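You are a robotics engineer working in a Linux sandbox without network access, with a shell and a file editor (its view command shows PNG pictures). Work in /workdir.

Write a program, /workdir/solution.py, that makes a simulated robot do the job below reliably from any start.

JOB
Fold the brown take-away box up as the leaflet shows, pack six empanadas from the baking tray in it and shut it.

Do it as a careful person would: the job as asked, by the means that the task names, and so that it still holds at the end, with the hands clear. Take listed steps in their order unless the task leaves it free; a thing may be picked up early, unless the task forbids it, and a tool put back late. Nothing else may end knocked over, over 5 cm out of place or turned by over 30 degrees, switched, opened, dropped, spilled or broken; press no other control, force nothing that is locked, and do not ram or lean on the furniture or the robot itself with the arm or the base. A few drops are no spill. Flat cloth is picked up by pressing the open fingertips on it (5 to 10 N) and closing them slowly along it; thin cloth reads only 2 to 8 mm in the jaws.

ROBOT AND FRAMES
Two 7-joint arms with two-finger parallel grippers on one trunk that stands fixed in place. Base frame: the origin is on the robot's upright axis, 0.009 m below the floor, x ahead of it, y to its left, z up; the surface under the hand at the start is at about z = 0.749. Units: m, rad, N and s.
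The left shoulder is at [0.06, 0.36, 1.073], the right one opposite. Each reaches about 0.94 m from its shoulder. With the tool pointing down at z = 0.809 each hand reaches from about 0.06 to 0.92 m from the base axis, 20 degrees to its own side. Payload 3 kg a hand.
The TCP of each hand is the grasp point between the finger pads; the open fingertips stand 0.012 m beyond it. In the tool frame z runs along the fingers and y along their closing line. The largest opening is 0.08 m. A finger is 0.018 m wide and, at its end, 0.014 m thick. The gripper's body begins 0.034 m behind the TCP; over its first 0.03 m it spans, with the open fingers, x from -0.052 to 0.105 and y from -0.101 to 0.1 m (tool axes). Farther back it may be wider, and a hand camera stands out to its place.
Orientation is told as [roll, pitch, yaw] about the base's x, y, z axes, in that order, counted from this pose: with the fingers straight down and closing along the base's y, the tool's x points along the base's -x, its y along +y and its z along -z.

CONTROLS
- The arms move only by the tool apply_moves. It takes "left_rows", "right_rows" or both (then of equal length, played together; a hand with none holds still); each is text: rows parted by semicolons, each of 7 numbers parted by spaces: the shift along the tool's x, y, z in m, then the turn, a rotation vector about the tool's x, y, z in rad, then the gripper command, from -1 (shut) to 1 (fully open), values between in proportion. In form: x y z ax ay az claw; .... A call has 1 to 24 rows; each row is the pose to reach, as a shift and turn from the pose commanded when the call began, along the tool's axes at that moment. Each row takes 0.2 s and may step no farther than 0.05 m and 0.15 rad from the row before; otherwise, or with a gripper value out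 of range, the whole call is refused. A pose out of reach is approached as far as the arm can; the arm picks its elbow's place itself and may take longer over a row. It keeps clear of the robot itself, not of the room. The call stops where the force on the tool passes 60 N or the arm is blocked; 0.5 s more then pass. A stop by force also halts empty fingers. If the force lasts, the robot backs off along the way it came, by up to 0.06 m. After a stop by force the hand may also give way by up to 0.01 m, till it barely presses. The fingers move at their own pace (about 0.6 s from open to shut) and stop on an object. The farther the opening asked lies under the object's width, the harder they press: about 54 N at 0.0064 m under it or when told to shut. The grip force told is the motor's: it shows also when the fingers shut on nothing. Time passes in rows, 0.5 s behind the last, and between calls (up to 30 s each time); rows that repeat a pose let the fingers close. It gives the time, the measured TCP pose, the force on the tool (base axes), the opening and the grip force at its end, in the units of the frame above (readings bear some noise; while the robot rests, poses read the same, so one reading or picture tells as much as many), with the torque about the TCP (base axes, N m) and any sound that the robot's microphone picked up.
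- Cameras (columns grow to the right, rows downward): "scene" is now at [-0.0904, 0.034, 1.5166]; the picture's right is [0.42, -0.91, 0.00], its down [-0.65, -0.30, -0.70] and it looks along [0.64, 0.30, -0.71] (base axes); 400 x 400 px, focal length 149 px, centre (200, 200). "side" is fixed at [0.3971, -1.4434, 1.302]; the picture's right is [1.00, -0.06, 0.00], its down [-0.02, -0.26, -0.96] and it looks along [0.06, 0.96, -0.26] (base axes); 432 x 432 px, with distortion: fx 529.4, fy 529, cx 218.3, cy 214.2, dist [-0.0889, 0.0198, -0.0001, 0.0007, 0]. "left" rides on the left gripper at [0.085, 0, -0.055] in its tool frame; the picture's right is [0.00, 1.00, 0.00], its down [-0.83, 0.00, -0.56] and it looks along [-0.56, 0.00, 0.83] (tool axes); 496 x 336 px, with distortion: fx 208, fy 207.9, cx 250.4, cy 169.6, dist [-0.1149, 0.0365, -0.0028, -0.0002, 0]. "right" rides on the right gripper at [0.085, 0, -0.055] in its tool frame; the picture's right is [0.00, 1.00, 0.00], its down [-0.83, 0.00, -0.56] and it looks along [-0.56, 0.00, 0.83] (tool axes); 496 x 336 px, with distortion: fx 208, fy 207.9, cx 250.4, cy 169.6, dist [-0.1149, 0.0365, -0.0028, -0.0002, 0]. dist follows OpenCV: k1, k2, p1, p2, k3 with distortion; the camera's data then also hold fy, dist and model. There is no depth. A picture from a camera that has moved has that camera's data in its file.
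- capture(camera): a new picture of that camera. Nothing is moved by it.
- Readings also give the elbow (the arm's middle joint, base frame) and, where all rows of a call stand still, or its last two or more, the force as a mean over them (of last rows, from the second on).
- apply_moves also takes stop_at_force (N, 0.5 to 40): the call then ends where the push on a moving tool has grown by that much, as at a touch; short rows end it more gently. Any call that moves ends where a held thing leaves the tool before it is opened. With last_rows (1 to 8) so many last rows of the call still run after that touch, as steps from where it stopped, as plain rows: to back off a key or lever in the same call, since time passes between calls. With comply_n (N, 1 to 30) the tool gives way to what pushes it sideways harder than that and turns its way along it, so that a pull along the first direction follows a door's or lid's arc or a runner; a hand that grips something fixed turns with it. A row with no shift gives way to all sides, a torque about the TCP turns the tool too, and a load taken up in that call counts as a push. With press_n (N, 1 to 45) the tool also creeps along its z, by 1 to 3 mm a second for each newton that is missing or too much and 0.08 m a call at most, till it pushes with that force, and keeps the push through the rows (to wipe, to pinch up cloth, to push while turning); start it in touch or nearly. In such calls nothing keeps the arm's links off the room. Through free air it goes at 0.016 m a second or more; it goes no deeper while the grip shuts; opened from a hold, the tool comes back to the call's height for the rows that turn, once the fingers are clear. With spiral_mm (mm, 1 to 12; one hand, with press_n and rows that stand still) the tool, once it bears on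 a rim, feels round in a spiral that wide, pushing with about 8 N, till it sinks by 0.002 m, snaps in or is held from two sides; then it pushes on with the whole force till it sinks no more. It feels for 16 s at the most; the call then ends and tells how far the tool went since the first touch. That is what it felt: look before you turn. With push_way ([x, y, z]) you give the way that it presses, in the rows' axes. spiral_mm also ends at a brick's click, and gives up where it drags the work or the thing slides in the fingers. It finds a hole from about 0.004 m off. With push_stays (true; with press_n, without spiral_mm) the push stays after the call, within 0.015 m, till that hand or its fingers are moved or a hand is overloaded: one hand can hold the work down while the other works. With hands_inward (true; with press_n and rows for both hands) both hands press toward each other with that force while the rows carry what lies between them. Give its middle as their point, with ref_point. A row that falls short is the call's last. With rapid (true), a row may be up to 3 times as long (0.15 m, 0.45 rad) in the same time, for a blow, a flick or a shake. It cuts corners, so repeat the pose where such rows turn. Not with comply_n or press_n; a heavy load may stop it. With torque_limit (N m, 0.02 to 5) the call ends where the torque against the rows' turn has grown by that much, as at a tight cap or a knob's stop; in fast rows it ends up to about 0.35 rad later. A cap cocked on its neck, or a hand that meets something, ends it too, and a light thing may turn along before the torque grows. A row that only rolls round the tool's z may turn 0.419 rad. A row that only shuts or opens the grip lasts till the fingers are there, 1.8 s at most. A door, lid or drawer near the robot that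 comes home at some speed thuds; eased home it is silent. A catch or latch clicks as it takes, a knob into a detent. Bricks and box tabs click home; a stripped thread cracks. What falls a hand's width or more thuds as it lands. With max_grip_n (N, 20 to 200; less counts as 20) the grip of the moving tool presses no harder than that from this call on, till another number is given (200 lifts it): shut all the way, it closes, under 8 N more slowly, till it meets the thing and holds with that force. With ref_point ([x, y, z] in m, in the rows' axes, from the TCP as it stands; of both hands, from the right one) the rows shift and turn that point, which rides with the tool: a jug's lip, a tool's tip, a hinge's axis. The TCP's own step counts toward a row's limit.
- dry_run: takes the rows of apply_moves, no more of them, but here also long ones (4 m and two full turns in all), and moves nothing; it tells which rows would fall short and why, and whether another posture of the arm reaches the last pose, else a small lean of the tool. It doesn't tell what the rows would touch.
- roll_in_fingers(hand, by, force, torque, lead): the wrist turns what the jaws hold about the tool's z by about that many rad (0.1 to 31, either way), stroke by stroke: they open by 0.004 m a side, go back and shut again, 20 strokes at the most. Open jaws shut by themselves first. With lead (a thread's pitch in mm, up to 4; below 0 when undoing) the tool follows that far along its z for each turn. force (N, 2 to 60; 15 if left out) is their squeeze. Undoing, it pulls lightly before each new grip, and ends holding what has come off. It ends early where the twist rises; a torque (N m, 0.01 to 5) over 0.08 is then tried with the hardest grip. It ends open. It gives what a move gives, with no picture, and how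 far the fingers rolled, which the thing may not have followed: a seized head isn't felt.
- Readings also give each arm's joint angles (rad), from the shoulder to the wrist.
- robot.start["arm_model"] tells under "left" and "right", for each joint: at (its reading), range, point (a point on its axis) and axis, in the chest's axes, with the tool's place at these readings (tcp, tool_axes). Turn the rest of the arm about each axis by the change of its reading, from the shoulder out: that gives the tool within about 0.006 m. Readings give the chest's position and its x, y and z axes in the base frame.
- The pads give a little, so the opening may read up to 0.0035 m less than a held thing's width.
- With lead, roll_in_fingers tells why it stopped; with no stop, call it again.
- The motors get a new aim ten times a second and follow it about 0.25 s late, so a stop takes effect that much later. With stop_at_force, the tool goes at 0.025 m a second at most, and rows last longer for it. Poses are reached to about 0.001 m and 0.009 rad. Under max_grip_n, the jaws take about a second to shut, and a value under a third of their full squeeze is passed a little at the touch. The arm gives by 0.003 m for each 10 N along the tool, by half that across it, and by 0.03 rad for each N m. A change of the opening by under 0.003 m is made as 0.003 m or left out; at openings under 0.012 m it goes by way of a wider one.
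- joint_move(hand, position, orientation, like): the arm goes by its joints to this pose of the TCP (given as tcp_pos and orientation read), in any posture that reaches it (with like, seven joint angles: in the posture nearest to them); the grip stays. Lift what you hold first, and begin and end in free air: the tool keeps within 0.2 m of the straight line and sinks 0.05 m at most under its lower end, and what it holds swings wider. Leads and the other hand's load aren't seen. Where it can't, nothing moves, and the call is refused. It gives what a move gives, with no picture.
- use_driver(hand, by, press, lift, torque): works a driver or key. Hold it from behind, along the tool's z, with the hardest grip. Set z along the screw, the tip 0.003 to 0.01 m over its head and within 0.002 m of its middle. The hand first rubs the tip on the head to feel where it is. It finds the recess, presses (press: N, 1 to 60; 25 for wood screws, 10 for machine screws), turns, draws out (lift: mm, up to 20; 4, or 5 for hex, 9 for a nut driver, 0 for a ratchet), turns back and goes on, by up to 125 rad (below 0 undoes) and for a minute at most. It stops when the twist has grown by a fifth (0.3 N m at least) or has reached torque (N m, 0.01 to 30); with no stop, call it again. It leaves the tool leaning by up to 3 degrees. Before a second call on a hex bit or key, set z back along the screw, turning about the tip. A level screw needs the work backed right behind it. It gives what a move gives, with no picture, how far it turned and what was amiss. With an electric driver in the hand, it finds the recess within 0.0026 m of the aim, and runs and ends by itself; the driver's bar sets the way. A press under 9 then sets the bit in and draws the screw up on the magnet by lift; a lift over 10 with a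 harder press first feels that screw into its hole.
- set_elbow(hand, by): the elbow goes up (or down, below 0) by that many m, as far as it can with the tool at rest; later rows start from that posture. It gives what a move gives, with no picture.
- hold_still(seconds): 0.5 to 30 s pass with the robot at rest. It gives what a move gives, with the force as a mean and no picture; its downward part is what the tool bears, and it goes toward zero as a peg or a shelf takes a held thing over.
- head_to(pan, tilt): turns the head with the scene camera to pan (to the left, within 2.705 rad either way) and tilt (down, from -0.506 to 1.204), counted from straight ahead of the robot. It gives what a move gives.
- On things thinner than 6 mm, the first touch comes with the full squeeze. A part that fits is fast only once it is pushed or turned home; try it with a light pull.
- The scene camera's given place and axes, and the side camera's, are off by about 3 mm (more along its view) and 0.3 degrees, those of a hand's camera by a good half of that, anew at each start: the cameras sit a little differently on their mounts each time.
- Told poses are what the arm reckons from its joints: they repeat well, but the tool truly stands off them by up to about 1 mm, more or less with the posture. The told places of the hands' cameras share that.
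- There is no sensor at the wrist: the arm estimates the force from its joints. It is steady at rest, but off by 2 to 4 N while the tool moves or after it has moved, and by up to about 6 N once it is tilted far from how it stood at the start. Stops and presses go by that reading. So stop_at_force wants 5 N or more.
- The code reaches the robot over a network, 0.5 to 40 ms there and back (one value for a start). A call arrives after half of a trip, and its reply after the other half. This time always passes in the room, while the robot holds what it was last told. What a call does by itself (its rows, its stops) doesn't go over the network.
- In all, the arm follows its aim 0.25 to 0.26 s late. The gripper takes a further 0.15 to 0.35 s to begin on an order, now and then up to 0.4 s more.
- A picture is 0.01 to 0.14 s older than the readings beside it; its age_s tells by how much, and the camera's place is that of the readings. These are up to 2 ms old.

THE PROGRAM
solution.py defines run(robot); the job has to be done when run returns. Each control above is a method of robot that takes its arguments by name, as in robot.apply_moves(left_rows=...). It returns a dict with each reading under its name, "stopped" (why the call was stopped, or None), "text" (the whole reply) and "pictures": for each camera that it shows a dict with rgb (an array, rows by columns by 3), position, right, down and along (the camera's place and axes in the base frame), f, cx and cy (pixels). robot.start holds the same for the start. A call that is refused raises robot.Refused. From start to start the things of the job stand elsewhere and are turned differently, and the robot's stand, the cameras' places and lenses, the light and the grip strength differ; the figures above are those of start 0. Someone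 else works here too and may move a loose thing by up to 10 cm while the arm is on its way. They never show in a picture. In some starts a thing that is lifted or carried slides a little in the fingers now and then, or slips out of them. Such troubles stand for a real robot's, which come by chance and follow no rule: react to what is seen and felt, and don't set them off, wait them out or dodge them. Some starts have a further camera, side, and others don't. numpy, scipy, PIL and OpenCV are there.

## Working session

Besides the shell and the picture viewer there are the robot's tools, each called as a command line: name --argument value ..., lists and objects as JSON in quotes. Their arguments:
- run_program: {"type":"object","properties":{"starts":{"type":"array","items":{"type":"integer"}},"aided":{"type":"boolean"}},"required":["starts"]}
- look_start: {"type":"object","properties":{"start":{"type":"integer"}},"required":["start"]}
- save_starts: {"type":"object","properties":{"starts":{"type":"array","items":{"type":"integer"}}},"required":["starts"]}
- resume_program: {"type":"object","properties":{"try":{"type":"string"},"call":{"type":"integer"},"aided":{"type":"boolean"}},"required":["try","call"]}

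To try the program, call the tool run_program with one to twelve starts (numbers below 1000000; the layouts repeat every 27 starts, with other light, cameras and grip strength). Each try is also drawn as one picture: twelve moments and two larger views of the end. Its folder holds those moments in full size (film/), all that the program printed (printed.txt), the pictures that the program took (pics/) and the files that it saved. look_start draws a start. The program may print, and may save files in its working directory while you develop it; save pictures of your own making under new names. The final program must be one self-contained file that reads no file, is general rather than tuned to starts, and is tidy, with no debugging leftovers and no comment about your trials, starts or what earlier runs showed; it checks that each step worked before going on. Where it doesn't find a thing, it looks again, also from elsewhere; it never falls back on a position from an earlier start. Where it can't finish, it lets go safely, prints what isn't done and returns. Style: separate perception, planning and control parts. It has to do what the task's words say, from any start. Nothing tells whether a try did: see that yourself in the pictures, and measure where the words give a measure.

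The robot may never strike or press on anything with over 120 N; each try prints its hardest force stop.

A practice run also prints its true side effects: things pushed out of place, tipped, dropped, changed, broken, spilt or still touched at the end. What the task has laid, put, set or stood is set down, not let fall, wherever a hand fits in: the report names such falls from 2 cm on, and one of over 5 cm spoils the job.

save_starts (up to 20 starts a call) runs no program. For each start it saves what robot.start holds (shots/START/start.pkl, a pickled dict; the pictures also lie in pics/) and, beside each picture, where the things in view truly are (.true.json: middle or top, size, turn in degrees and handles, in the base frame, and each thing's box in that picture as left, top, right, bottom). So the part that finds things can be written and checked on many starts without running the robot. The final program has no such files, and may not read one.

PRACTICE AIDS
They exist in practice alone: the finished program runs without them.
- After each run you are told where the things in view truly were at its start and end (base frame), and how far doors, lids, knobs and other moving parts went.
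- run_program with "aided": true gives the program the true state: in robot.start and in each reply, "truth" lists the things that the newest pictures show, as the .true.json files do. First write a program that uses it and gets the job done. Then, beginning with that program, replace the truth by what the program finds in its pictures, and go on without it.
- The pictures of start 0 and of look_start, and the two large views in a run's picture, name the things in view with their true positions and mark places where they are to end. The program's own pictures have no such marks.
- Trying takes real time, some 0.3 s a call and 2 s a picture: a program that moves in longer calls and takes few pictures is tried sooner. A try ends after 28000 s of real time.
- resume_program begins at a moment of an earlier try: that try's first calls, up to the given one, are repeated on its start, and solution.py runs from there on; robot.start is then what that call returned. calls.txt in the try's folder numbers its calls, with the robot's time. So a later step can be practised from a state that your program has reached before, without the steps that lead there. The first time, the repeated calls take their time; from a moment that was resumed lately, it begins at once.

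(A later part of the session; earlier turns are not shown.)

```bash
cd /workdir && cat src/s2_perception.py
```

```text
# ======================================================================
# Perception
# ======================================================================

# Colours are told apart by their warmth: log(red / blue), counted from white.
TABLE_WARMTH, CARD_WARMTH, PASTRY_WARMTH = -0.13, 0.17, 0.72
BLEED = 0.4                               # pixels by which blur widens bright card
PAD_MIDDLE = vec(0.0002, 0.005, 0.0016)   # of a pad's picture, tool axes, y from its face
RIMS = {name: np.insert(along_outline(panel.outline, 0.006), 2, CARD / 2, axis=1)
        for name, panel in PANELS.items()}


def sample(image, pixels, outside=0.0):
    """Values of an image at pixel places that need not be whole."""
    return ndimage.map_coordinates(image, [pixels[..., 1] - 0.5, pixels[..., 0] - 0.5],
                                   order=1, cval=outside, output=np.float32)


def fill(mask, pixels):
    cv2.fillPoly(mask, [np.round((pixels - 0.5) * 8).astype(np.int32)], 1, shift=3)


class View:
    """A picture with its camera's geometry and the kind of each pixel."""

    def __init__(self, picture):
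        self.rgb = cv2.GaussianBlur(picture['rgb'].astype(np.float32), (0, 0), 0.7)
        self.shape = self.rgb.shape[:2]
        self.position = np.array(picture['position'], float)
        self.axes = np.array([picture[k] for k in ('right', 'down', 'along')], float)
        self.focal = vec(picture['f'], picture.get('fy', picture['f']))
        self.centre = vec(picture['cx'], picture['cy'])
        self.dist = np.array(picture.get('dist', np.zeros(5)), float)
        self.warmth = np.log((self.rgb[..., 0] + 4) / (self.rgb[..., 2] + 4))
        self.seen = np.ones(self.shape, bool)
        self.card = self.table = self.evidence = None

    def classify(self, white, solids):
        """Sorts the pixels, given white's warmth and the corners of what blocks the view."""
        hidden = np.zeros(self.shape, np.uint8)
        for corners in solids:
            if ((corners - self.position) @ self.axes[2]).min() > 0:
                fill(hidden, cv2.convexHull(self.project(corners).astype(np.float32))[:, 0])
        self.seen = hidden == 0
        self.warmth = self.warmth - white
        reddish = np.log((self.rgb[..., 0] + 4) / (self.rgb[..., 1] + 4)) > white / 2 - 0.06
        self.card = self.seen & reddish & (self.warmth > CARD_WARMTH)
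        self.table = self.seen & (self.warmth < TABLE_WARMTH)
        self.evidence = np.where(self.card, 1.0, np.where(self.table, -1.0, -0.4)) * self.seen

    def project(self, points):
        local = (np.asarray(points, float) - self.position) @ self.axes.T
        flat = local[..., :2] / np.maximum(local[..., 2:], 0.01)
        x, y = np.clip(flat[..., 0], -2, 2), np.clip(flat[..., 1], -2, 2)
        k1, k2, p1, p2, k3 = self.dist
        r2 = np.minimum(x * x + y * y, 3.2)
        radial = 1 + r2 * (k1 + r2 * (k2 + r2 * k3))
        skew = np.stack([2 * p1 * x * y + p2 * (r2 + 2 * x * x), p1 * (r2 + 2 * y * y) + 2 * p2 * x * y], -1)
        return (flat * radial[..., None] + skew) * self.focal + self.centre

    def rays(self, pixels):
        flat = ((np.asarray(pixels, float) - self.centre) / self.focal).reshape(-1, 1, 2)
        flat = cv2.undistortPoints(flat, np.eye(3), self.dist)[:, 0]
        return np.insert(flat, 2, 1.0, axis=1) @ self.axes

    def on_level(self, pixels, z):
        rays = self.rays(pixels)
        return self.position + rays * ((z - self.position[2]) / rays[:, 2:])

    def near(self, image, point, radius):
        """The median of an image round the place where a point shows."""
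        u, v = self.project(point).astype(int)
        return float(np.median(image[v - radius:v + radius, u - radius:u + radius]))


class Grid:
    """Square cells on a level plane of the base frame."""

    def __init__(self, middle, half, cell):
        self.cell = cell
        self.corner = np.asarray(middle[:2]) - half
        steps = (np.arange(int(2 * half / cell)) + 0.5) * cell
        x, y = np.meshgrid(self.corner[0] + steps, self.corner[1] + steps)
        self.points = np.dstack([x, y, np.full_like(x, middle[2])])

    def cells(self, points):
        return (np.asarray(points)[..., :2] - self.corner) / self.cell

    def gather(self, view, image):
        return sample(image.astype(np.float32), view.project(self.points))


def block(pose, xs, ys, zs):
    return pose.pos + np.array([(x, y, z) for x in xs for y in ys for z in zs]) @ pose.axes.T


def finger_solids(pose):
    half = pose.width / 2
    return [np.vstack([block(pose, (-0.012, 0.012), (s * (half - 0.003), s * (half + 0.017)), (TIP + 0.003,)),
                       block(pose, (-0.013, 0.013), (s * (half - 0.003), s * (half + 0.031)), (-0.036,))])
            for s in (-1, 1)]


def hand_solids(pose):
    """Convex pieces, as their corners, that cover a hand."""
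    return finger_solids(pose) + [block(pose, (-0.055, 0.032), (-0.106, 0.106), (-0.032, -0.06))]


def arm_solids(pose):
    """The same for a hand with its camera and wrist."""
    return hand_solids(pose) + [block(pose, (-0.055, 0.035), (-0.106, 0.106), (-0.06, -0.11)),
                                block(pose, (0.0, 0.11), (-0.025, 0.025), (-0.03, -0.11)),
                                block(pose, (-0.07, 0.07), (-0.07, 0.07), (-0.11, -0.27))]


def mount_error(view, pose):
    """How far a hand's camera sits off its told place, in tool axes, by its two black pads."""
    brightness = view.rgb.max(2)
    pixels, areas = [], []
    for s in (-1, 1):
        pad = pose.pos + pose.axes @ (PAD_MIDDLE * (1, s, 1) + (0, s * pose.width / 2, 0))
        dark = view.near(brightness, pad, 8)
        light = view.near(brightness, finger_shaft(pose, s), 4)
        blobs, _ = ndimage.label(ndimage.binary_opening(brightness < dark + 0.35 * (light - dark), np.ones((7, 7))))
        u, v = view.project(pad).astype(int)
        rows, columns = np.nonzero(blobs == blobs[v, u])
        pixels.append((columns.mean() + 0.5, rows.mean() + 0.5))
        areas.append(len(rows))
    rays = view.rays(pixels) @ pose.axes
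    if max(areas) > 1.08 * min(areas) or rays[1, 1] - rays[0, 1] < 0.1:
        return None
    depth = (pose.width + 2 * PAD_MIDDLE[1]) / (rays[1, 1] - rays[0, 1])
    error = PAD_MIDDLE * (1, 0, 1) - depth * rays.mean(0) - (view.position - pose.pos) @ pose.axes
    return error if np.linalg.norm(error) < 0.01 else None


def finger_shaft(pose, side):
    return pose.pos + pose.axes @ vec(0.003, side * (pose.width / 2 + 0.012), -0.016)


def rims(box):
    """The rim points of each panel, and its normal, in the base frame."""
    return {name: (box.to_base(RIMS[name] @ axes.T + shift), box.axes @ axes[:, 2])
            for name, (axes, shift) in box.folds().items()}


def silhouette(view, panel_rims):
    mask = np.zeros(view.shape, np.uint8)
    for points, _ in panel_rims.values():
        fill(mask, view.project(points))
    return mask


def likeness(box, views):
    """Pixels of card that the box explains, less those that it covers wrongly."""
    panel_rims = rims(box)
    return sum(view.evidence[silhouette(view, panel_rims) > 0].sum() for view in views)


def outline_offsets(view, panel_rims, reach):
    """Searches across the box's expected outline for the card's true edge.

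    For each rim point it gives the outward direction in the picture, how many pixels out
    the edge lies, whether one was found, and whether the point is on the visible outline.
    """
    mask = silhouette(view, panel_rims)
    pixels, normals = [], []
    for points, normal in panel_rims.values():
        here = view.project(points)
        along = np.roll(here, -1, 0) - np.roll(here, 1, 0)
        out = along[:, ::-1] * (1, -1) / (np.linalg.norm(along, axis=1, keepdims=True) + 1e-9)
        out *= np.round(sample(mask, here - 2.5 * out) - sample(mask, here + 2.5 * out))[:, None]
        thickness = np.abs(((view.project(points + normal * CARD / 2) - here) * out).sum(1, keepdims=True))
        pixels.append(here + out * thickness)
        normals.append(out)
    pixels, normals = np.vstack(pixels), np.vstack(normals)
    steps = np.arange(-reach - 3, reach + 3.1, 0.5)
    lines = pixels[:, None] + steps[:, None] * normals[:, None]
    shown = normals.any(1) & (sample(view.seen, lines[:, np.abs(steps) < 5]).min(1) > 0.99)
    warmth = np.minimum(sample(view.warmth, lines), 0.5)
    rows = np.arange(len(lines))[:, None]
    drop = ndimage.correlate1d(sample(view.evidence, lines), np.repeat([1, 0, -1], [6, 1, 6]) / 6, axis=1)
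    best = 6 + np.argmax((drop - 0.5 * np.abs(steps) / reach)[:, 6:-6], 1)[:, None]
    edge = warmth[rows, best + np.arange(-6, 7)]
    inside, outside = edge[:, :2].mean(1, keepdims=True), edge[:, -2:].mean(1, keepdims=True)
    share = np.clip((edge - outside) / np.maximum(inside - outside, 0.05), 0, 1)
    offsets = steps[best[:, 0]] + (share.sum(1) - 6.5) * 0.5 - BLEED
    found = shown & (drop[rows, best][:, 0] > 0.9)
    return normals, offsets, found, shown


def fit_box(prior, views, spreads):
    """Fits the box's outline to the pictures.

    spreads tells which values may change and by about how much. It gives the box
    and the share of its visible outline on which an edge of card then lies.
    """
    names = list(spreads)
    spread = np.array([spreads[name] for name in names], float)
    box, agreement = prior, 0.0
    for reach in (16, 16, 12, 8, 6, 4, 4, 3):
        panel_rims = rims(box)
        points = [np.vstack([p for p, _ in moved.values()]) for moved in [panel_rims] + [
            rims(box.changed({name: box[name] + 0.01 * spreads[name]})) for name in names]]
        slopes, offsets, visible = [], [], 1
        for view in views:
            normals, offset, found, shown = outline_offsets(view, panel_rims, reach)
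            across = (view.project(np.array(points)[:, found]) * normals[found]).sum(2)
            slopes.append((across[1:] - across[0]).T / 0.01)
            offsets.append(offset[found])
            visible += shown.sum()
        slopes, offsets = np.vstack(slopes), np.concatenate(offsets)
        back = np.array([prior[name] - box[name] for name in names]) / spread
        step = np.zeros(len(names))
        for _ in range(4):
            weight = 0.2 / (1 + ((offsets - slopes @ step) / (reach / 3)) ** 2)
            step = np.linalg.solve(slopes.T * weight @ slopes + np.eye(len(names)),
                                   slopes.T @ (weight * offsets) + back)
        box = box.changed({name: box[name] + change for name, change in zip(names, step * spread)})
        agreement = (np.abs(offsets - slopes @ step) < 2.5).sum() / max(visible, 40)
    return box, agreement


def search_box(box, views, half, turns):
    """Slides and turns the box's picture over the table till it covers the card best."""
    grid = Grid(box.origin, half + 0.5, 0.005)
    evidence = sum(grid.gather(view, view.evidence) for view in views)
    patch = Grid(box.origin, 0.5, grid.cell)
    best = (-np.inf, box)
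    for change in turns:
        turned = box.changed({'yaw': box['yaw'] + change})
        shape = np.zeros(patch.points.shape[:2], np.uint8)
        for points, _ in rims(turned).values():
            fill(shape, patch.cells(points))
        _, score, _, place = cv2.minMaxLoc(cv2.matchTemplate(evidence, shape.astype(np.float32), cv2.TM_CCORR))
        if score > best[0]:
            x, y = box.origin[:2] + np.array(place) * grid.cell - half
            best = (score, turned.changed({'x': x, 'y': y}))
    return best[1]


def signed_distance(mask, cell):
    """How far each cell is from the mask; below zero inside it."""
    if not mask.any():
        return np.ones(mask.shape, np.float32)
    return ((ndimage.distance_transform_edt(~mask) - ndimage.distance_transform_edt(mask)) * cell).astype(np.float32)


def large_parts(mask, cells):
    labels, count = ndimage.label(mask)
    return [labels == k for k in 1 + np.flatnonzero(np.bincount(labels.ravel(), minlength=count + 1)[1:] >= cells)]


class Room:
    """The table's top and what stands on it, as seen from above."""

    def __init__(self, views, box):
        self.grid = grid = Grid(box.origin, 0.9, 0.005)
        weights = [grid.gather(view, view.seen) / np.linalg.norm(grid.points - view.position, axis=2) ** 4
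                   for view in views]

        def share(images):
            return sum(w * grid.gather(view, image) for w, view, image in zip(weights, views, images)) / (
                sum(weights) + 1e-9)

        bare = ndimage.binary_opening(share([view.table for view in views]) > 0.4)
        rows, columns = np.nonzero(sum(large_parts(bare, 0.03 / grid.cell ** 2), np.zeros(bare.shape)))
        if not len(rows):
            raise Trouble('the table is not seen')
        middle, size, angle = cv2.minAreaRect(grid.points[rows, columns, :2].astype(np.float32))
        self.middle, self.half, self.axes = vec(*middle), vec(*size) / 2, about_z(angle)[:2, :2]
        covered = bare.astype(np.uint8)
        for points, _ in rims(box).values():
            fill(covered, grid.cells(points))
        things = ndimage.binary_opening((covered == 0) & (self.on_table(grid.points) > 0.03), np.ones((7, 7)))
        pastry = share([view.warmth > PASTRY_WARMTH for view in views]) > 0.5
        parts = large_parts(things, 0.005 / grid.cell ** 2)
        trays = [part for part in parts if pastry[part].mean() > 0.1 and part.sum() * grid.cell ** 2 < 0.12]
        if not trays:
            raise Trouble('the baking tray is not seen')
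        tray = max(trays, key=lambda part: pastry[part].sum())
        middle, size, angle = cv2.minAreaRect(grid.points[tray][:, :2].astype(np.float32))
        with_rim = np.zeros_like(covered)
        fill(with_rim, grid.cells(cv2.boxPoints((middle, np.add(size, 0.002), angle))))
        self.tray = vec(*middle, box['z'])
        self.tray_distance = signed_distance(with_rim > 0, grid.cell)
        self.tall_distance = signed_distance((sum(parts) > 0) & ~tray, grid.cell)

    @property
    def to_wall(self):
        lengthwise = self.axes[:, np.argmax(self.half)]
        return vec(*lengthwise, 0) * np.sign((self.tray[:2] - self.middle) @ lengthwise)

    def on_table(self, points):
        """How far points lie inside the table's edges."""
        return (self.half - np.abs((points[..., :2] - self.middle) @ self.axes)).min(-1)

    def from_wall(self, points):
        """How far points are from the wall in which the table ends beyond the tray."""
        return self.half.max() - (points[..., :2] - self.middle) @ self.to_wall[:2]

    def off_wall(self, point, gap):
        """The nearest point that keeps a gap to that wall."""
        return point - self.to_wall * max(0.0, gap - self.from_wall(point))

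    def from_tray(self, points):
        return sample(self.tray_distance, self.grid.cells(points), 1.0)

    def from_tall(self, points):
        """How far points are from the leaflet and any other thing of unknown height."""
        return sample(self.tall_distance, self.grid.cells(points), 1.0)


class Eyes:
    """Takes pictures and keeps each camera's white and mounting."""

    def __init__(self, robot, arms):
        self.robot, self.arms = robot, arms
        self.whites = {hand: [] for hand in HANDS}
        self.mounts = {hand: [] for hand in HANDS}

    def view(self, camera):
        view = View(self.robot.capture(camera=camera)['pictures'][camera])
        poses = {hand: self.arms.pose(hand) for hand in HANDS}
        if camera not in HANDS:
            view.classify(np.median(view.warmth), arm_solids(poses['left']) + arm_solids(poses['right']))
            return view
        pose = poses[camera]
        if pose.width > OPEN - 0.004 or not self.whites[camera]:
            self.whites[camera] += [view.near(view.warmth, finger_shaft(pose, s), 5) for s in (-1, 1)]
            error = mount_error(view, pose)
            self.mounts[camera] += [] if error is None else [error]
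        if self.mounts[camera]:
            view.position += pose.axes @ np.median(self.mounts[camera], 0)
        view.classify(np.median(self.whites[camera][:4]), hand_solids(pose) + arm_solids(poses[OTHER[camera]]))
        return view


POSE_SPREADS = {'x': 0.02, 'y': 0.02, 'yaw': 5.0}
AGREED = 0.7    # share of the outline that a good fit explains


def find_blank(views, level):
    """The flat blank's rough place anywhere in front of the robot."""
    return search_box(Box({'x': 0.55, 'y': 0.0, 'z': level, 'yaw': 0.0}), views, 0.7, range(-180, 180, 4))


def search_creases(box, views, unsure):
    """Tries the angles of the creases that may have moved; it gives the box that covers the card best."""
    def score(option):
        return likeness(option, views) - 2 * sum(abs(option[name] - box[name]) for name in unsure)

    angles = [np.arange(low, high + 1, 5.0 * len(unsure) - 2) for low, high in unsure.values()]
    return max((box.changed(dict(zip(unsure, option))) for option in product(*angles)), key=score)


def track_box(box, views, unsure):
    """Finds the box again near where it was; unsure gives the range of each crease that may have moved."""
    spreads = {**POSE_SPREADS, **{name: 3.0 for name in PANELS if box[name]}, **dict.fromkeys(unsure, 8.0)}
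    best = (box, 0.0)
    for half in (0.0, 0.15):
        guess = search_box(best[0], views, half, range(-36, 37, 4)) if half else search_creases(box, views, unsure)
        guess, _ = fit_box(guess, views, POSE_SPREADS)
        best = max(best, fit_box(search_creases(guess, views, unsure), views, spreads), key=lambda result: result[1])
        if best[1] > AGREED + 0.1:
            break
    box, agreement = best
    if unsure:      # a camera that is a little off must not pass for a raised flap
        levelled, _ = fit_box(box, views, {**spreads, 'z': 0.004})
        box = box.changed({name: levelled[name] for name in unsure})
    return box, agreement


Pastry = namedtuple('Pastry', 'middle yaw length width')
PASTRY_RIM = 0.0115     # height over the table at which an empanada is widest


def from_pastry(pastry, points):
    """About how far points lie outside an empanada's oval, seen from above."""
    local = (np.asarray(points)[..., :2] - pastry.middle[:2]) @ about_z(pastry.yaw)[:2, :2] + 1e-9
    half = vec(pastry.length, pastry.width) / 2
    radius = np.linalg.norm(local / half, axis=-1)
    return radius * (radius - 1) / np.linalg.norm(local / half ** 2, axis=-1)


def match_ovals(grid, evidence):
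    """Explains the evidence for pastry on a grid with ovals, the best fitting first."""
    patch = Grid(np.zeros(3), 22.6 * grid.cell, grid.cell).points
    ovals = [Pastry(np.zeros(3), yaw, 0.09, 0.045) for yaw in range(0, 180, 10)]
    kernels = []
    for oval in ovals:
        gap = from_pastry(oval, patch)
        inside, ring = gap < -0.001, (gap > 0.003) & (gap < 0.011)
        kernels.append((inside / inside.sum() - 0.5 * ring / ring.sum()).astype(np.float32))
    found, evidence = [], evidence.copy()
    while len(found) < 12:
        scores = np.array([cv2.filter2D(evidence, -1, kernel) for kernel in kernels])
        k, row, column = np.unravel_index(scores.argmax(), scores.shape)
        if scores[k, row, column] < 0.8:
            break
        found.append(ovals[k]._replace(middle=grid.points[row, column]))
        evidence[from_pastry(found[-1], grid.points) < 0] = -1
    return found


def measure_pastry(view, mask, level):
    """The place and size of an empanada from its pixels."""
    contours = cv2.findContours(mask.astype(np.uint8), cv2.RETR_EXTERNAL, cv2.CHAIN_APPROX_NONE)[0]
    outline = view.on_level(max(contours, key=cv2.contourArea)[:, 0] + 0.5, level)
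    moments = cv2.moments(1000 * outline[:, :2].astype(np.float32))
    yaw = heading((moments['mu20'] - moments['mu02'], 2 * moments['mu11'])) / 2
    local = outline @ about_z(yaw)
    return Pastry(about_z(yaw) @ (local.min(0) + local.max(0)) / 2, yaw, *np.ptp(local, axis=0)[:2])


def pastry_pixels(view, box):
    """Pastry is warmer than the card behind it, and upright card is warmer than flat card."""
    panel_rims = rims(box)
    upright = {name: rim for name, rim in panel_rims.items() if abs(rim[1][2]) < 0.7}
    on_card, on_wall = (cv2.dilate(silhouette(view, part), np.ones((7, 7))) > 0 for part in (panel_rims, upright))
    floor = view.warmth[view.card & (silhouette(view, {'floor': panel_rims['floor']}) > 0) & ~on_wall]
    card = np.percentile(floor, 25) if len(floor) > 4000 else 0.47
    least = np.select([on_wall, on_card], [card + 0.38, card + 0.22], 0.45)
    return ndimage.binary_opening(view.seen & (view.warmth > least))


def find_pastries(view, box):
    """The empanadas that a picture shows, in the box or outside it."""
    mask = pastry_pixels(view, box)
    level = box['z'] + PASTRY_RIM
    grid = Grid(view.on_level(view.centre, level)[0], 0.33, 0.003)
    steep = np.linalg.norm(grid.points - view.position, axis=2) < 2.3 * (view.position[2] - level)
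    ovals = match_ovals(grid, grid.gather(view, np.where(mask, 1.0, -1.0) * view.seen) * steep)
    if not ovals:
        return []
    points = view.on_level(np.stack([columns, rows], 1) + 0.5, level)
    gaps = np.array([from_pastry(oval, points) for oval in ovals])
    owners = np.full(view.shape, -1)
    owners[rows, columns] = np.where(gaps.min(0) < 0.012, gaps.argmin(0), -1)
    return [measure_pastry(view, owners == k, level) for k in range(len(ovals))
            if np.percentile(view.warmth[owners == k], 75) > PASTRY_WARMTH]
```

```bash
cd /workdir && cat src/dev.py src/x.py src/x3.py tools/build.py tools/ed.py tools/l.sh tools/f.sh tools/g.sh tools/wings.sh tools/t.py
```

```text
# ---------------------------------------------------------------- development only
import pickle, time, sys, traceback
np.set_printoptions(precision=4,suppress=True,linewidth=200)
TN={'right side':('side',-1),'left side':('side',1),'back wall':'back','front wall':'front','wall top':'top','inner wall':'inner','lid':'lid','lid flap':'flap','right lid wing':('wing',-1),'left lid wing':('wing',1),
'right back ear':('ear',-1,-1),'left back ear':('ear',1,-1),'right front ear':('ear',-1,1),'left front ear':('ear',1,1)}
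def SN(n): return n[:3] if isinstance(n,str) else n[0][0].upper()+''.join('-+'[x>0] for x in n[1:])
LOG=open('log.txt','w'); FULL=open('full.txt','w'); NC=[0]; G={'truth':[],'ang':{},'T0':time.time(),'hard':''}
def P(*a):
    for f in (LOG,FULL): print('#%d'%NC[0],*a,file=f,flush=True)
def tstr(all=False):
    b=G.get('bench'); o=[]
    for t in G['truth']:
        if t['name']=='brown take-away box' and b and b.box:
            v='d%s y%.0f%s'%(np.round(b.box.from_base(t['centre'])*1e3-[0,0,1]).astype(int),wrap(t['yaw']+180-b.box['yaw']),' t%d'%t['tilt'] if t['tilt'] else '')
            if all or G.get('v')!=v: o.append(v)
            G['v']=v
        n=TN.get(t['name'][20:])
        if n:
            if abs(G['ang'].get(n,0)-t['now'])>0.6: o.append('%s=%.0f'%(SN(n),t['now'])); G['ang'][n]=t['now']
    return ' '.join(o)
class Count:
    def __init__(s,r): s.r=r; s.start=r.start; s.Refused=r.Refused
    def __getattr__(s,k):
        def f(**kw):
            NC[0]+=1; r=getattr(s.r,k)(**kw); G['truth']=r.get('truth',[]); b=G.get('bench')
            if k=='capture': G['pic']=r['pictures'][kw['camera']]
            if k in('apply_moves','hold_still','joint_move') and b and b.box:
                h=G['h']=kw['hand'] if 'hand' in kw else 'left' if 'left_rows' in kw else 'right' if 'right_rows' in kw else G.get('h','left')
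                fr=[x for x in traceback.extract_stack() if x.name not in('f','move','move_together','go_together','go','wait','<lambda>','wrapped','travel','hover')][-1]
                A=b.box.axes.T@Rotation.from_euler('xyz',r[h+'_orientation']).as_matrix()@DOWN
                print('#%d %s:%d %s%s t%.1f F%s w%.1f/%.1f g%.0f'%(NC[0],fr.name[:9],fr.lineno,h[0],np.round(b.box.from_base(r[h+'_tcp_pos'])*1e3).astype(int),np.degrees(np.arcsin(A[2,1])),np.round((r[h+'_wrist_force']-b.arms.idle_force[h])@b.box.axes).astype(int),r[h+'_width']*1e3,(float(kw.get(h+'_rows','-1').split()[-1])+1)*40,r[h+'_grip_force']),tstr(),'J',' '.join('%.1f'%q for q in r[h+'_joint angles']),'e%.2f'%(b.planner.room.from_wall(np.array(r[h+'_elbow'])) if b.planner and b.planner.room else 9),file=FULL,flush=True)
                L=r['text'].split('\n'); hard=' '.join(l for l in L if 'hardest' in l)
                ex=[l[:150] for l in L if any(w in l for w in('heard','out of reach','leant')) or 'stopped' in l and 'as was asked' not in l]+[hard]*(hard!=G['hard']); G['hard']=hard
                if ex: P('!',fr.name,fr.lineno,*[e.replace('(the readings are from after the stop)','').replace('the commanded pose is now the measured one','').replace('the force on the tool','F') for e in ex])
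            return r
        return f
def after(cls,name,fn):
    old=getattr(cls,name) if cls else globals()[name]
    def wrapped(*a,**k):
        try: r=old(*a,**k)
        except Trouble as e: P('TROUBLE in',name,str(e)[:60]); raise
        fn(r,*a,**k); return r
    setattr(cls,name,wrapped) if cls else globals().__setitem__(name,wrapped)
def _view(v,s,cam):
    b=G['bench']; v.n=NC[0]
    pickle.dump(dict(pic={**G['pic'],'rgb':cv2.imencode('.png',G['pic']['rgb'])[1]},cam=cam,position=v.position,white=np.median(s.whites[cam][:4]) if cam in HANDS else None,poses={h:tuple(s.arms.pose(h)) for h in HANDS},truth=G['truth'],box=b.box and b.box.state),open('view%04d.pkl'%NC[0],'wb')); tstr()
after(Eyes,'view',_view)
def _track(r,box,views,unsure): G['ag']=G.get('ag','')+' %.2f'%r[1]
after(None,'track_box',_track)
def _look(r,s,hands=(),unsure=None,earlier=()):
    t=tstr(True); o=[]
    for n in PANELS:
        a=G['ang'].get(n,0); e=s.box[n]-a
        if n in (unsure or {}) or G['truth'] and abs(e)>10 and abs(e-G.get(('e',n),0))>8: o.append('%s %.0f(%.0f)'%(SN(n),s.box[n],a)); G['e',n]=e
    P('look%s'%G.pop('ag',''),t,*o)
after(Bench,'look',_look)
after(Bench,'look_around',lambda r,s,*a:P('around',G.pop('ag',''),tstr(True)))
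_print=print
def print(*a,**k): _print(*a,**k) if k else P('SAY',*[str(x)[:140] for x in a])
after(Bench,'survey',lambda r,s:P('survey',s.box.origin,'yaw%.0f scale %.4f'%(s.box['yaw'],s.box['scale']),tstr(True),{h:len(m) for h,m in s.eyes.mounts.items()}))
after(None,'slide_box',lambda r,b,w:P('slid to',w[-1].origin[:2],'%.0f'%w[-1]['yaw'],'miss',np.round((b.box.origin-w[-1].origin)[:2]*1e3),'%.1f'%(b.box['yaw']-w[-1]['yaw'])))
def mark(b,tag):
    P('==',tag,'t%.0f real%.0f'%(b.arms.readings['time'],time.time()-G['T0']))
    pickle.dump(dict(box=b.box.state,room={**b.planner.room.__dict__,'grid':(b.planner.room.grid.points.mean((0,1)),)},hand_at=b.planner.hand_at,whites=b.eyes.whites,mounts=b.eyes.mounts,aim={h:tuple(p) for h,p in b.arms.aim.items()},idle=b.arms.idle_force,resting=b.resting,shoulders=b.planner.shoulders,tag=tag),open('state%04d.pkl'%NC[0],'wb'))
def begin(robot):
    b=G['bench']=Bench(Count(robot))
    if STATE:
        import zlib,base64
        NC[0],s=pickle.loads(zlib.decompress(base64.b85decode(STATE))); b.box=Box(s['box']); b.planner=Planner.__new__(Planner); b.planner.hand_at=s['hand_at']; b.planner.shoulders=s['shoulders']
        r=b.planner.room=Room.__new__(Room); r.__dict__.update(s['room']); r.grid=Grid(r.grid[0],0.9,0.005)
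        for k in ('tray_distance','tall_distance'): setattr(r,k,signed_distance(getattr(r,k),0.005))
        b.planner.learn(r)
        b.eyes.whites,b.eyes.mounts,b.arms.aim,b.arms.idle_force,b.resting=s['whites'],s['mounts'],{h:Pose(*p) for h,p in s['aim'].items()},s['idle'],s['resting']; G['tag']=s['tag']
    else: b.survey()
    return b
def emp():
    b=G['bench']; return ' '.join('(%d,%d,%d y%d%s)'%(*np.round(b.box.from_base(t['centre'])*1e3),wrap(t['yaw']-b.box['yaw']),' t%d'%t['tilt'] if t['tilt']>2 else '') for t in G['truth'] if t['name']=='empanada' and b.box.from_base(t['centre'])[1]<0.2)
def held():
    b=G['bench']; p=b.arms.pose('left'); E=[t for t in G['truth'] if t['name']=='empanada']
    if not E: return 'none'
    t=min(E,key=lambda t:np.linalg.norm(t['centre']-p.pos)); return '%s t%d'%(np.round((t['centre']-p.pos)@p.axes*1e3).astype(int),t['tilt'])
after(Packer,'seen_inside',lambda r,s:P('in',' '.join('(%d,%d y%d)'%(*np.round(p.middle[:2]*1e3),wrap(2*p.yaw)/2) for p in r),'T:',emp()))
after(Packer,'pick',lambda r,s,p,seen:P('pick',r,'r%.2f W%.1f w%.1f g%.1f z%.1f'%(s.planner.stretch(s.hand,p.middle),s.width*1e3,s.arms.pose(s.hand).width*1e3,s.arms.grip(s.hand),(s.arms.pose(s.hand).pos[2]-TIP-s.bench.box['z'])*1e3)))
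after(Packer,'place',lambda r,s,p:r or P('place FAILED'))
def _glance(r,s,h):
    a=G.pop('ag',''); t=tstr(True)
    if float(a.split()[-1])<0.8: P('glance',a,t)
after(Bench,'glance',_glance)
def _ang(*names): return ' '.join('%s=%.0f'%(SN(n),G['ang'].get(n,0)) for n in names)
for _n in ('tuck_wings','tuck_flap','check'):
    after(Lid,_n,lambda r,s,*a,_n=_n:P('>',_n[-5:],'spot%d,%d'%tuple(np.round(np.array(s.spot)*1e3)),_ang('back','lid',('wing',-1),('wing',1),'flap')))
def run(robot):
    b=begin(robot); steps=job_steps(b)
    if STATE: steps=steps[[s.key for s in steps].index(G['tag']):]
    try:
        while steps:
            b.steps_left=[s.key for s in steps]; mark(b,steps[0].key)
            if steps[0].key==UNTIL: break
            do_step(b,steps.pop(0))
    except Trouble as e: P('END',e); free_hands(b)
    P('== end t%.0f real%.0f'%(b.arms.readings['time'],time.time()-G['T0']))
UNTIL=None
def run(robot):
    b=begin(robot)
    Lid(b).shut()
"""build.py [experiment.py [run call]] -> solution.py"""
import sys,glob,pickle,zlib,base64
s=''.join(open(f).read() for f in sorted(glob.glob('/workdir/src/s[0-9]_*.py')))
if len(sys.argv)>1:
    st=None
    if len(sys.argv)>2:
        d=pickle.load(open('/workdir/runs/%s/state%04d.pkl'%(sys.argv[2],int(sys.argv[3])),'rb'))
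        for k in ('tray_distance','tall_distance'): d['room'][k]=d['room'][k]<0
        st=base64.b85encode(zlib.compress(pickle.dumps((int(sys.argv[3]),d))))
    s+=open('/workdir/src/dev.py').read()+'STATE=%r\n'%st+open(sys.argv[1]).read()
compile(s,'solution.py','exec'); open('/workdir/solution.py','w').write(s)
def sub(f,a,b):
    import glob
    f=glob.glob('/workdir/src/'+f+'*')[0]; s=open(f).read(); assert s.count(a)==1,(f,a,s.count(a)); open(f,'w').write(s.replace(a,b))
def between(f,a,b,new):
    """replaces from the start of a up to (not including) b"""
    import glob
    f=glob.glob('/workdir/src/'+f+'*')[0]; s=open(f).read(); assert s.count(a)==1,(f,a,s.count(a)); i=s.index(a); j=s.index(b,i+1) if b else len(s); open(f,'w').write(s[:i]+new+s[j:])
#!/bin/bash
# l.sh n : compact logs of the last n runs
for d in $(ls -d /workdir/runs/*|tail -$1); do echo "--- $(basename $d)"; python - $d <<'PY'
import sys,re
o=''
for l in open(sys.argv[1]+'/log.txt'):
    l=l.rstrip(); m=re.match(r'#\d+ (?:look|around) +([\d. ]*?) *(?:d\[ *(-?\d+) +(-?\d+) +(-?\d+)\] y(-?\d+))?(?: ([A-Za-z].*))?$',l)
    if m and float((m[1] or '1').split()[-1])>0.75 and all(abs(int(m[i] or 0))<=4 for i in (2,3,4,5)):
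        for n,a,b in re.findall(r'(\S+) (-?\d+)\((-?\d+)\)',m[6] or ''):
            if n=='inn' or n[0]=='S' and int(a)>87 and 'fro' in l or n[0]=='E' and abs(int(a)-int(b))<8: continue
            o+=' %s'%a if abs(int(a)-int(b))<6 or n=='top' else ' %s:%s(%s)'%(n,a,b)
    elif ' == ' in l: o+=' |'+re.sub(r"[ ()']|== | t\d+ real\d+" if 'end' not in l else '== ','',l.replace('== ','').split(' t')[0] if 'end' not in l else l)
    elif 'left the tool' in l: o+='~'
    elif 'click, click' in l: o+=' CLICK'+l.split()[0]
    elif re.match(r'#\d+ in ',l): a,b=(x.count('(') for x in l.split('T:')); o+=' in%d'%a+('(%d)'%b if a!=b else '')
    elif 'pick True' in l: o+='+'
    elif 'slid to' in l: o+=' slid'+re.sub(r'(\.\d\d)\d*',r'\1',re.sub(r' +',' ',l.split('slid to')[1].split('miss')[0]))
    elif 'passed its limit' in l and ' ! ' in l: o+=' !%s:%s:%sN'%(l.split()[0],l.split()[2],re.search(r'limit at (\d+)',l)[1])
    elif 'survey' in l: o+=re.sub(r' +',' ',l.split('{')[0].split('scale')[1])
    elif ' > ' in l: o+=' '+re.sub(r' \w+[-+]?=',' ',l.split(' > ')[1][10:])+';'
    else: o+='\n'+l[:170]
print(o.strip())
PY
tail -4 $d/printed.txt|cut -c1-200; done
#!/bin/bash
# f.sh run_start from to
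awk -F'[# ]' -v a=$2 -v b=$3 '$2>=a&&$2<=b' /workdir/runs/$1/full.txt | grep -v ' ! ' | sed -E 's/ +/ /g; s/\[ /[/g' | cut -c1-${4:-130}
#!/bin/bash
# g.sh run from to : very compact lines
tools/f.sh $1 $2 $3 200 | sed -E 's/^#([0-9]+) ([a-z_]{3})[a-z_]*:[0-9]+ [lr]\[/\1\2[/; s/ y-?[0-9]+//; s/ +$//; s/ J .*//' | grep -v 'ang\[\|let\[\|lea\[' 
#!/bin/bash
for r in /workdir/runs/$1*; do grep -qE ' (both|guide_win):' $r/full.txt || continue; echo $(basename $r); grep -E ' (both|guide_win):' $r/full.txt | head -${2:-4} | sed -E 's/ +/ /g; s/\[ /[/g; s/ J .*//; s/^#[0-9]+ [a-z_]+:[0-9]+ l\[[^]]*\] t[-0-9.]+//; s/ w[0-9./]+ g[0-9]+//' | tr '\n' ';'; echo; done
import pickle, json, glob, os, time, sys
for _f in ('s1_geometry','s2_perception','s3_planning'):
    if os.path.exists(f'/workdir/src/{_f}.py'): exec(compile(open(f'/workdir/src/{_f}.py').read(),_f,'exec'))
np.set_printoptions(precision=4,suppress=True,linewidth=200)
def ori2R(o): return Rotation.from_euler('xyz',o).as_matrix()@DOWN
def poseof(d,h): return Pose(np.array(d[h+'_tcp_pos']),ori2R(d[h+'_orientation']),d[h+'_width'])
TN={'right side':('side',-1),'left side':('side',1),'back wall':'back','front wall':'front','wall top':'top','inner wall':'inner','lid':'lid','lid flap':'flap','right lid wing':('wing',-1),'left lid wing':('wing',1),
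'right back ear':('ear',-1,-1),'left back ear':('ear',1,-1),'right front ear':('ear',-1,1),'left front ear':('ear',1,1)}
PIV={'right side':(-0.106,0),'left side':(0.106,0),'back wall':(0,-0.1057),'front wall':(0,0.1056),'lid':(0,-0.158),'lid flap':(0,-0.361),'right lid wing':(-0.1025,-0.2597),'left lid wing':(0.1025,-0.2597)}
def alltruth(k): return list({(t['name'],tuple(t.get('centre',[0]))):t for f in glob.glob(f'/workdir/shots/{k}/pics/*.true.json') for t in json.load(open(f))['things']}.values())
def truebox(T):
    A=[];B=[];st={};zs=[];y0=None
    for t in T:
        if t['name'][20:] in TN: st[TN[t['name'][20:]]]=t['now']
    for t in T:
        n=t['name'][20:]
        if t['name']=='brown take-away box': A.append((0,0));B.append(t['centre'][:2]); y0=t['yaw']+180; zs+=[t['centre'][2]-CARD/2,t['foot_top_z'][0]]
        if n in PIV and ('lid' not in n or abs(st.get('back',0))<3): A.append(PIV[n]);B.append(t['pivot'][:2])
    if y0 is None: return None
    A=np.array(A);B=np.array(B); a=A-A.mean(0);c=B-B.mean(0); w=0.01
    y=np.degrees(np.arctan2((a[:,0]*c[:,1]-a[:,1]*c[:,0]).sum()+w*sin(y0),(a*c).sum()+w*cos(y0)))
    o=B.mean(0)-about_z(y)[:2,:2]@A.mean(0)
    return Box({'x':o[0],'y':o[1],'z':np.mean(zs),'yaw':y,**st})
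def overlay(v,box,s=1):
    im=cv2.resize(v.rgb[:,:,::-1].astype(np.uint8),None,fx=s,fy=s); im[cv2.resize((~v.seen).astype(np.uint8),None,fx=s,fy=s)>0]//=2
    for p,_ in rims(box).values(): cv2.polylines(im,[np.round((v.project(p)*s-.5)*8).astype(np.int32)],True,(0,0,255),1,cv2.LINE_AA,3)
    return im
def montage(ims,cols,out='/workdir/v/c.png'):
    H=max(i.shape[0] for i in ims);W=max(i.shape[1] for i in ims)
    ims=[np.pad(i,((0,H-i.shape[0]),(0,W-i.shape[1]),(0,0))) for i in ims]
    while len(ims)%cols: ims.append(ims[0]*0)
    cv2.imwrite(out,np.vstack([np.hstack(ims[r:r+cols]) for r in range(0,len(ims),cols)]))
def startviews(k,cal=True):
    d=pickle.load(open(f'/workdir/shots/{k}/start.pkl','rb')); P={h:poseof(d,h) for h in HANDS}; V={}
    for h in HANDS:
        v=V[h]=View(d['pictures'][h]); v.err=mount_error(v,P[h])
        if v.err is not None and cal: v.position+=P[h].axes@v.err
        v.classify(np.mean([v.near(v.warmth,finger_shaft(P[h],s),5) for s in (-1,1)]),hand_solids(P[h])+arm_solids(P[OTHER[h]]))
    v=V['scene']=View(d['pictures']['scene']); v.classify(np.median(v.warmth),arm_solids(P['left'])+arm_solids(P['right']))
    return d,V
def loadview(f):
    d=pickle.load(open(f,'rb')); v=View({**d['pic'],'rgb':cv2.imdecode(d['pic']['rgb'],1)}); v.position=d['position']; P={h:Pose(*p) for h,p in d['poses'].items()}; c=d['cam']
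    if c in HANDS: v.classify(d['white'],hand_solids(P[c])+arm_solids(P[OTHER[c]]))
    else: v.classify(np.median(v.warmth),arm_solids(P['left'])+arm_solids(P['right']))
    v.d=d; v.poses=P; v.raw=cv2.imdecode(d['pic']['rgb'],1)[:,:,::-1].copy(); return v
def runviews(r): return sorted(glob.glob(f'/workdir/runs/{r}/view*.pkl'))
```

```bash
cd /workdir && tools/wings.sh 07 5 | cut -c1-420; grep -n 'guide_win' runs/079_start26/full.txt | head -2 | cut -c1-60; ls runs/079_start26 | grep -v view | head -30 | tr '\n' ' '
```

```text
072_start6
 F[-3 1 0] d[-6 1 0] y1 W-=103 W+=80; F[-2 1 -2] d[-2 17 0] y4 W-=100 W+=87 lid=51; F[-1 2 0] lid=53; F[2 1 -1] d[2 18 0] y4 W-=87;
074_start6
 F[-7 -1 1] d[3 5 0] y-1 W+=92 W-=89 lid=32; F[-4 0 -1] d[4 9 0] y-1 W+=94 W-=85 lid=43; F[-5 0 -2] d[2 9 0] y-2 W-=87 W+=94 lid=57; F[1 -2 0] d[1 9 0] y-1 W+=87;
075_start0
 F[-6 2 0] d[-1 1 0] y-1 W+=95 W-=99 lid=32; F[-4 0 -3] d[0 4 0] y-0 W+=99 W-=95 lid=44; F[-3 1 1] d[1 5 0] y-0 lid=56; F[2 -1 0] W+=87 W-=87;
075_start17
 F[-8 1 0] d[1 1 -1] y-1 W+=99 W-=95; F[-4 0 0] d[2 4 -1] y0 W+=104 W-=92 lid=44; F[-3 0 1] d[2 5 -1] y1 lid=58; F[2 1 -1] d[1 5 -1] y1 W+=87 W-=87;
075_start5
 F[-8 -1 1] W+=99 W-=97; F[-6 -2 3] d[1 1 -2] y1 W+=102 W-=95 lid=44; F[-4 -3 3] d[1 2 -2] y1 W-=96 lid=58; F[1 -1 0] W+=87 W-=88;
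076_start19
 F[-7 1 2] d[3 13 -1] y-1 W+=100 W-=92 lid=29 E--=90; F[-7 2 2] d[2 14 -1] y-0 W+=102 lid=41; F[-6 1 0] d[2 12 -1] y-1 W+=101 lid=55; F[-2 -1 -1] d[4 14 -1] y-1 W+=87 W-=87 lid=54;
076_start7
 F[-7 1 1] d[0 3 -1] y-0 W+=96 W-=95; F[-7 1 2] d[1 4 -1] y1 W+=98 W-=96 lid=43; F[-5 1 1] W-=94 W+=97 lid=57; F[0 -1 -1] d[3 8 -1] y1 W+=87 W-=87 lid=55;
077_start13
 F[-5 0 1] d[6 19 0] y-7 W+=104 W-=76 lid=30 E--=90; F[-4 -2 8] d[5 23 0] y-7 W+=108 W-=68 lid=39 S-=89; F[-6 1 5] d[13 26 0] y-9 W+=122 W-=36 lid=49 S+=82 S-=82 E--=112 E+-=110; F[1 0 0] d[4 29 0] y-8 W+=75 W-=37 S+=80 E--=108 E+-=104; F[2 -1 1] d[-4 -4 0] y-1 W+=68 W-=20 lid=53;
078_start13
 F[-7 1 0] d[2 8 0] y-2 W+=101 W-=90 lid=32 E--=90; F[-5 0 -1] d[3 15 0] y-3 W+=104 W-=86 lid=43; F[-5 0 0] d[2 13 0] y-3 W-=88 W+=103 lid=56; F[0 0 -3] d[-1 14 0] y-3 W+=87;
079_start2
 F[-7 1 -2] d[0 3 0] y-0 W+=99 W-=98 E--=90; F[-5 -1 -1] d[1 8 0] y-0 W-=97 W+=103 lid=43; F[-5 0 0] d[1 10 0] y-1 W-=96 lid=56; F[-2 1 1] d[-1 10 0] y-1 W+=87 W-=88;
079_start26
 F[-5 0 0] d[6 17 0] y-8 W+=109 W-=75 E--=90; F[0 0 0] d[-1 21 0] y-7 W+=63 W-=58 lid=29; F[-4 0 0] d[7 21 0] y-7 W+=108 W-=76 lid=31; F[2 0 -1] d[0 25 0] y-6 W+=63 W-=58 lid=28 bac=88; F[-4 1 0] d[8 22 0] y-9 W+=105 W-=74 lid=31 bac=90;
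079_start3
 F[-7 0 0] d[-1 0 1] y-0 W+=97 W-=99 E--=90; F[-3 -1 2] d[0 3 1] y2 W+=101 W-=100 lid=45; F[-4 -1 2] d[0 4 1] y2 W-=103 W+=100 lid=60; F[1 0 0] d[1 4 1] y2 W+=88 W-=88;
079_start4
 F[-6 0 0] d[4 18 -1] y-3 W+=106 W-=90; F[-3 -1 5] d[7 34 -1] y-9 W+=109 W-=74 lid=38 E--=91 E+-=90 S-=89; F[-3 0 2] d[12 55 -1] y-13 W+=108 W-=74; F[1 -1 0] d[8 77 -1] y-15 W+=64 W-=62; F[-6 0 -1] d[6 15 -1] y-8 W+=109 W-=76 lid=47;
1252:#1273 guide_win:1749 l[-111  -37  192] t0.2 F[-5  0  0]
1253:#1275 guide_win:1749 l[-136  -45  196] t0.2 F[0 0 0] w7
calls.txt film film.png full.txt log.txt pics printed.txt solution.py state0008.pkl state0170.pkl state0322.pkl state0348.pkl state0375.pkl state0533.pkl state0569.pkl state0704.pkl state0838.pkl state0973.pkl state1235.pkl 
```

```bash
cd /workdir && awk -F'[# ]' '$2>=1235&&$2<=1300' runs/079_start26/full.txt | sed -E 's/ +/ /g; s/\[ /[/g; s/ J .*//' | cut -c1-150
```

```text
#1235 in (46,-3 y-2) (45,55 y1) (-47,57 y0) (-48,-4 y1) (43,-76 y0) (-47,-68 y-1) T: (43,-77,13 y6) (46,55,13 y4) (47,-4,13 y1) (-47,-68,13 y0) (-48,5
#1235 == lid t1860 real2032
#1236 rest:1038 l[-31 461 271] t0.0 F[2 1 -1] w79.7/80.0 g0
#1237 untwist:887 l[-31 462 270] t-0.0 F[2 0 -1] w79.7/0.0 g0
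#1238 swung:1673 r[-30 -269 279] t-0.4 F[-1 -1 -1] w80.0/80.0 g0
#1239 untwist:887 r[-30 -268 279] t-0.2 F[0 0 0] w80.0/0.0 g0
#1240 look 0.99 d[2 -2 0] y-0 bac 1(-0) lid -1(0)
#1241 hold_box:1694 l[0 209 201] t0.0 F[-1 2 0] w79.7/80.0 g0
#1243 hold_box:1696 l[107 120 129] t0.0 F[1 -1 2] w36.0/36.0 g0
#1244 hold_box:1697 l[106 76 48] t0.1 F[-1 -1 -1] w36.0/36.0 g0
#1245 pinch:1072 l[106 76 48] t-0.1 F[-1 -1 -2] w2.5/0.0 g21
#1246 lift_by_f:1714 r[0 -365 132] t5.8 F[0 0 0] w49.9/50.0 g0
#1247 lift_by_f:1715 r[1 -364 33] t6.1 F[1 -1 0] w49.9/50.0 g0 d[0 2 0] y-0
#1248 pinch:1072 r[1 -363 33] t6.3 F[1 2 0] w2.5/0.0 g20 d[-1 1 0] y-0 fla=83
#1249 lift_by_f:1717 r[1 -289 186] t-28.6 F[0 -2 -1] w2.5/0.0 g21 d[0 2 1] y-0 fla=78 S+=90 lid=13
#1250 lift_by_f:1717 r[1 -187 249] t-52.4 F[0 -2 0] w2.5/0.0 g21 d[0 2 0] y-0 fla=75 lid=14
#1251 lift_by_f:1718 r[1 -187 249] t-52.4 F[1 -2 0] w2.5/0.0 g21
#1252 lift_by_f:1719 r[0 -346 99] t-7.6 F[0 2 0] w2.5/0.0 g21 fla=83 lid=-2
#1253 lift_by_f:1720 r[0 -347 99] t-7.5 F[1 0 0] w49.6/50.0 g0
#1254 lift_by_f:1721 r[0 -329 164] t-7.5 F[1 -1 0] w49.6/50.0 g0
#1255 swung:1673 r[-30 -270 281] t0.0 F[0 0 0] w79.7/80.0 g0
#1256 look 0.99 d[3 -1 0] y-0 bac 18(-0) lid -5(-2)
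#1257 swing_up:1727 r[89 -420 199] t0.2 F[0 0 -1] w79.7/80.0 g0
#1258 untwist:887 r[89 -421 199] t0.1 F[1 1 0] w79.7/0.0 g0 d[2 -1 0] y-0
#1259 swing_up:1728 r[87 -380 31] t0.1 F[0 -2 0] w79.7/80.0 g0 d[3 -1 0] y-0
#1260 swing_up:1729 r[87 -280 171] t0.2 F[-1 -2 1] w79.7/80.0 g0 fla=85 lid=6
#1261 swing_up:1729 r[86 -99 222] t0.4 F[-1 -1 1] w79.7/80.0 g0 lid=9
#1262 swing_up:1729 r[86 -25 184] t0.4 F[-1 -2 2] w79.7/80.0 g0 lid=37
#1263 swing_up:1730 r[86 -25 184] t0.4 F[0 -2 1] w79.7/0.0 g0
#1264 swing_up:1731 r[87 -27 183] t10.1 F[0 0 0] w79.7/78.2 g0 lid=33
#1265 release_b:1703 l[109 88 74] t0.2 F[-1 0 -3] w36.3/36.0 g0 d[2 0 0] y-0
#1266 release_b:1704 l[25 203 105] t0.3 F[0 -1 0] w79.7/80.0 g0 d[2 1 0] y-0 lid=32
#1267 release_b:1705 l[-1 210 198] t0.3 F[-1 0 -3] w79.7/80.0 g0 d[2 2 0] y1 E+-=90 bac=90
#1268 tuck_wing:1756 l[-140 120 221] t0.1 F[1 -1 3] w79.7/80.0 g0 lid=31
#1269 untwist:887 l[-140 120 221] t-0.2 F[0 -1 1] w79.7/0.0 g0 d[2 3 0] y1
#1270 tuck_wing:1757 l[-159 -44 195] t0.3 F[1 0 -2] w79.7/80.0 g0
#1271 untwist:887 l[-159 -44 194] t0.3 F[-1 -1 2] w79.7/0.0 g0 d[2 4 0] y1
#1273 guide_win:1749 l[-111 -37 192] t0.2 F[-5 0 0] w79.7/80.0 g0 d[6 17 0] y-8 W+=109 W-=75 E--=90
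#1275 guide_win:1749 l[-136 -45 196] t0.2 F[0 0 0] w79.7/80.0 g0 d[-1 21 0] y-7 W+=63 W-=58 lid=29
#1277 guide_win:1749 l[-111 -37 192] t0.2 F[-4 0 0] w79.7/80.0 g0 d[7 21 0] y-7 W+=108 W-=76 lid=31
#1279 guide_win:1749 l[-136 -44 196] t0.1 F[2 0 -1] w79.7/80.0 g0 d[0 25 0] y-6 W+=63 W-=58 lid=28 bac=88
#1281 guide_win:1749 l[-111 -37 191] t0.1 F[-4 1 0] w79.7/80.0 g0 d[8 22 0] y-9 W+=105 W-=74 lid=31 bac=90
#1283 guide_win:1749 l[-136 -44 196] t0.1 F[2 3 -3] w79.7/80.0 g0 d[1 28 0] y-7 W+=63 W-=58 lid=28 bac=88
#1283 TROUBLE in tuck_wings the box turns away when its wings are pushed in
#1283 SAY Trying again to shut the lid: the box turns away when its wings are pushed in
#1284 let_go:1046 l[-136 -44 199] t0.1 F[1 2 -3] w79.7/80.0 g0
#1285 let_go:1046 r[91 -36 171] t10.4 F[0 -1 0] w80.0/80.0 g0
#1286 rest:1038 l[-126 399 270] t-0.1 F[0 -1 1] w79.7/80.0 g0 d[3 35 0] y-9 bac=86
#1287 untwist:887 l[-127 399 269] t-0.1 F[2 -2 2] w79.7/0.0 g0
#1288 rest:1038 r[32 -681 271] t0.0 F[0 -1 0] w80.0/80.0 g0
#1289 look_arou:995 l[-84 149 310] t0.1 F[-1 2 -1] w79.7/80.0 g0
#1290 look_arou:995 r[-85 -286 309] t0.0 F[-1 0 1] w80.0/80.0 g0 lid=15
#1291 untwist:887 r[-86 -287 309] t-0.1 F[1 0 1] w80.0/0.0 g0
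#1293 around 0.96 0.91 d[0 1 0] y0
#1294 rest:1038 r[141 -701 269] t-0.1 F[-1 0 -2] w80.0/80.0 g0
#1295 untwist:887 r[140 -701 270] t-0.1 F[-1 0 -1] w80.0/0.0 g0
#1296 slide_box:1086 l[106 -2 152] t0.1 F[-1 0 0] w79.7/80.0 g0 bac=36
#1297 look 0.82 d[-2 -2 0] y0 bac 14(36) lid 48(15)
#1298 slide_box:1088 l[106 0 48] t0.2 F[-1 0 1] w49.6/50.0 g0
#1299 pinch:1072 l[106 0 48] t0.1 F[0 0 0] w1.9/0.0 g21 d[-1 -2 0] y0
#1300 slide_box:1090 l[83 -43 48] t0.2 F[1 -1 2] w1.9/0.0 g21 d[-23 -44 0] y0
```

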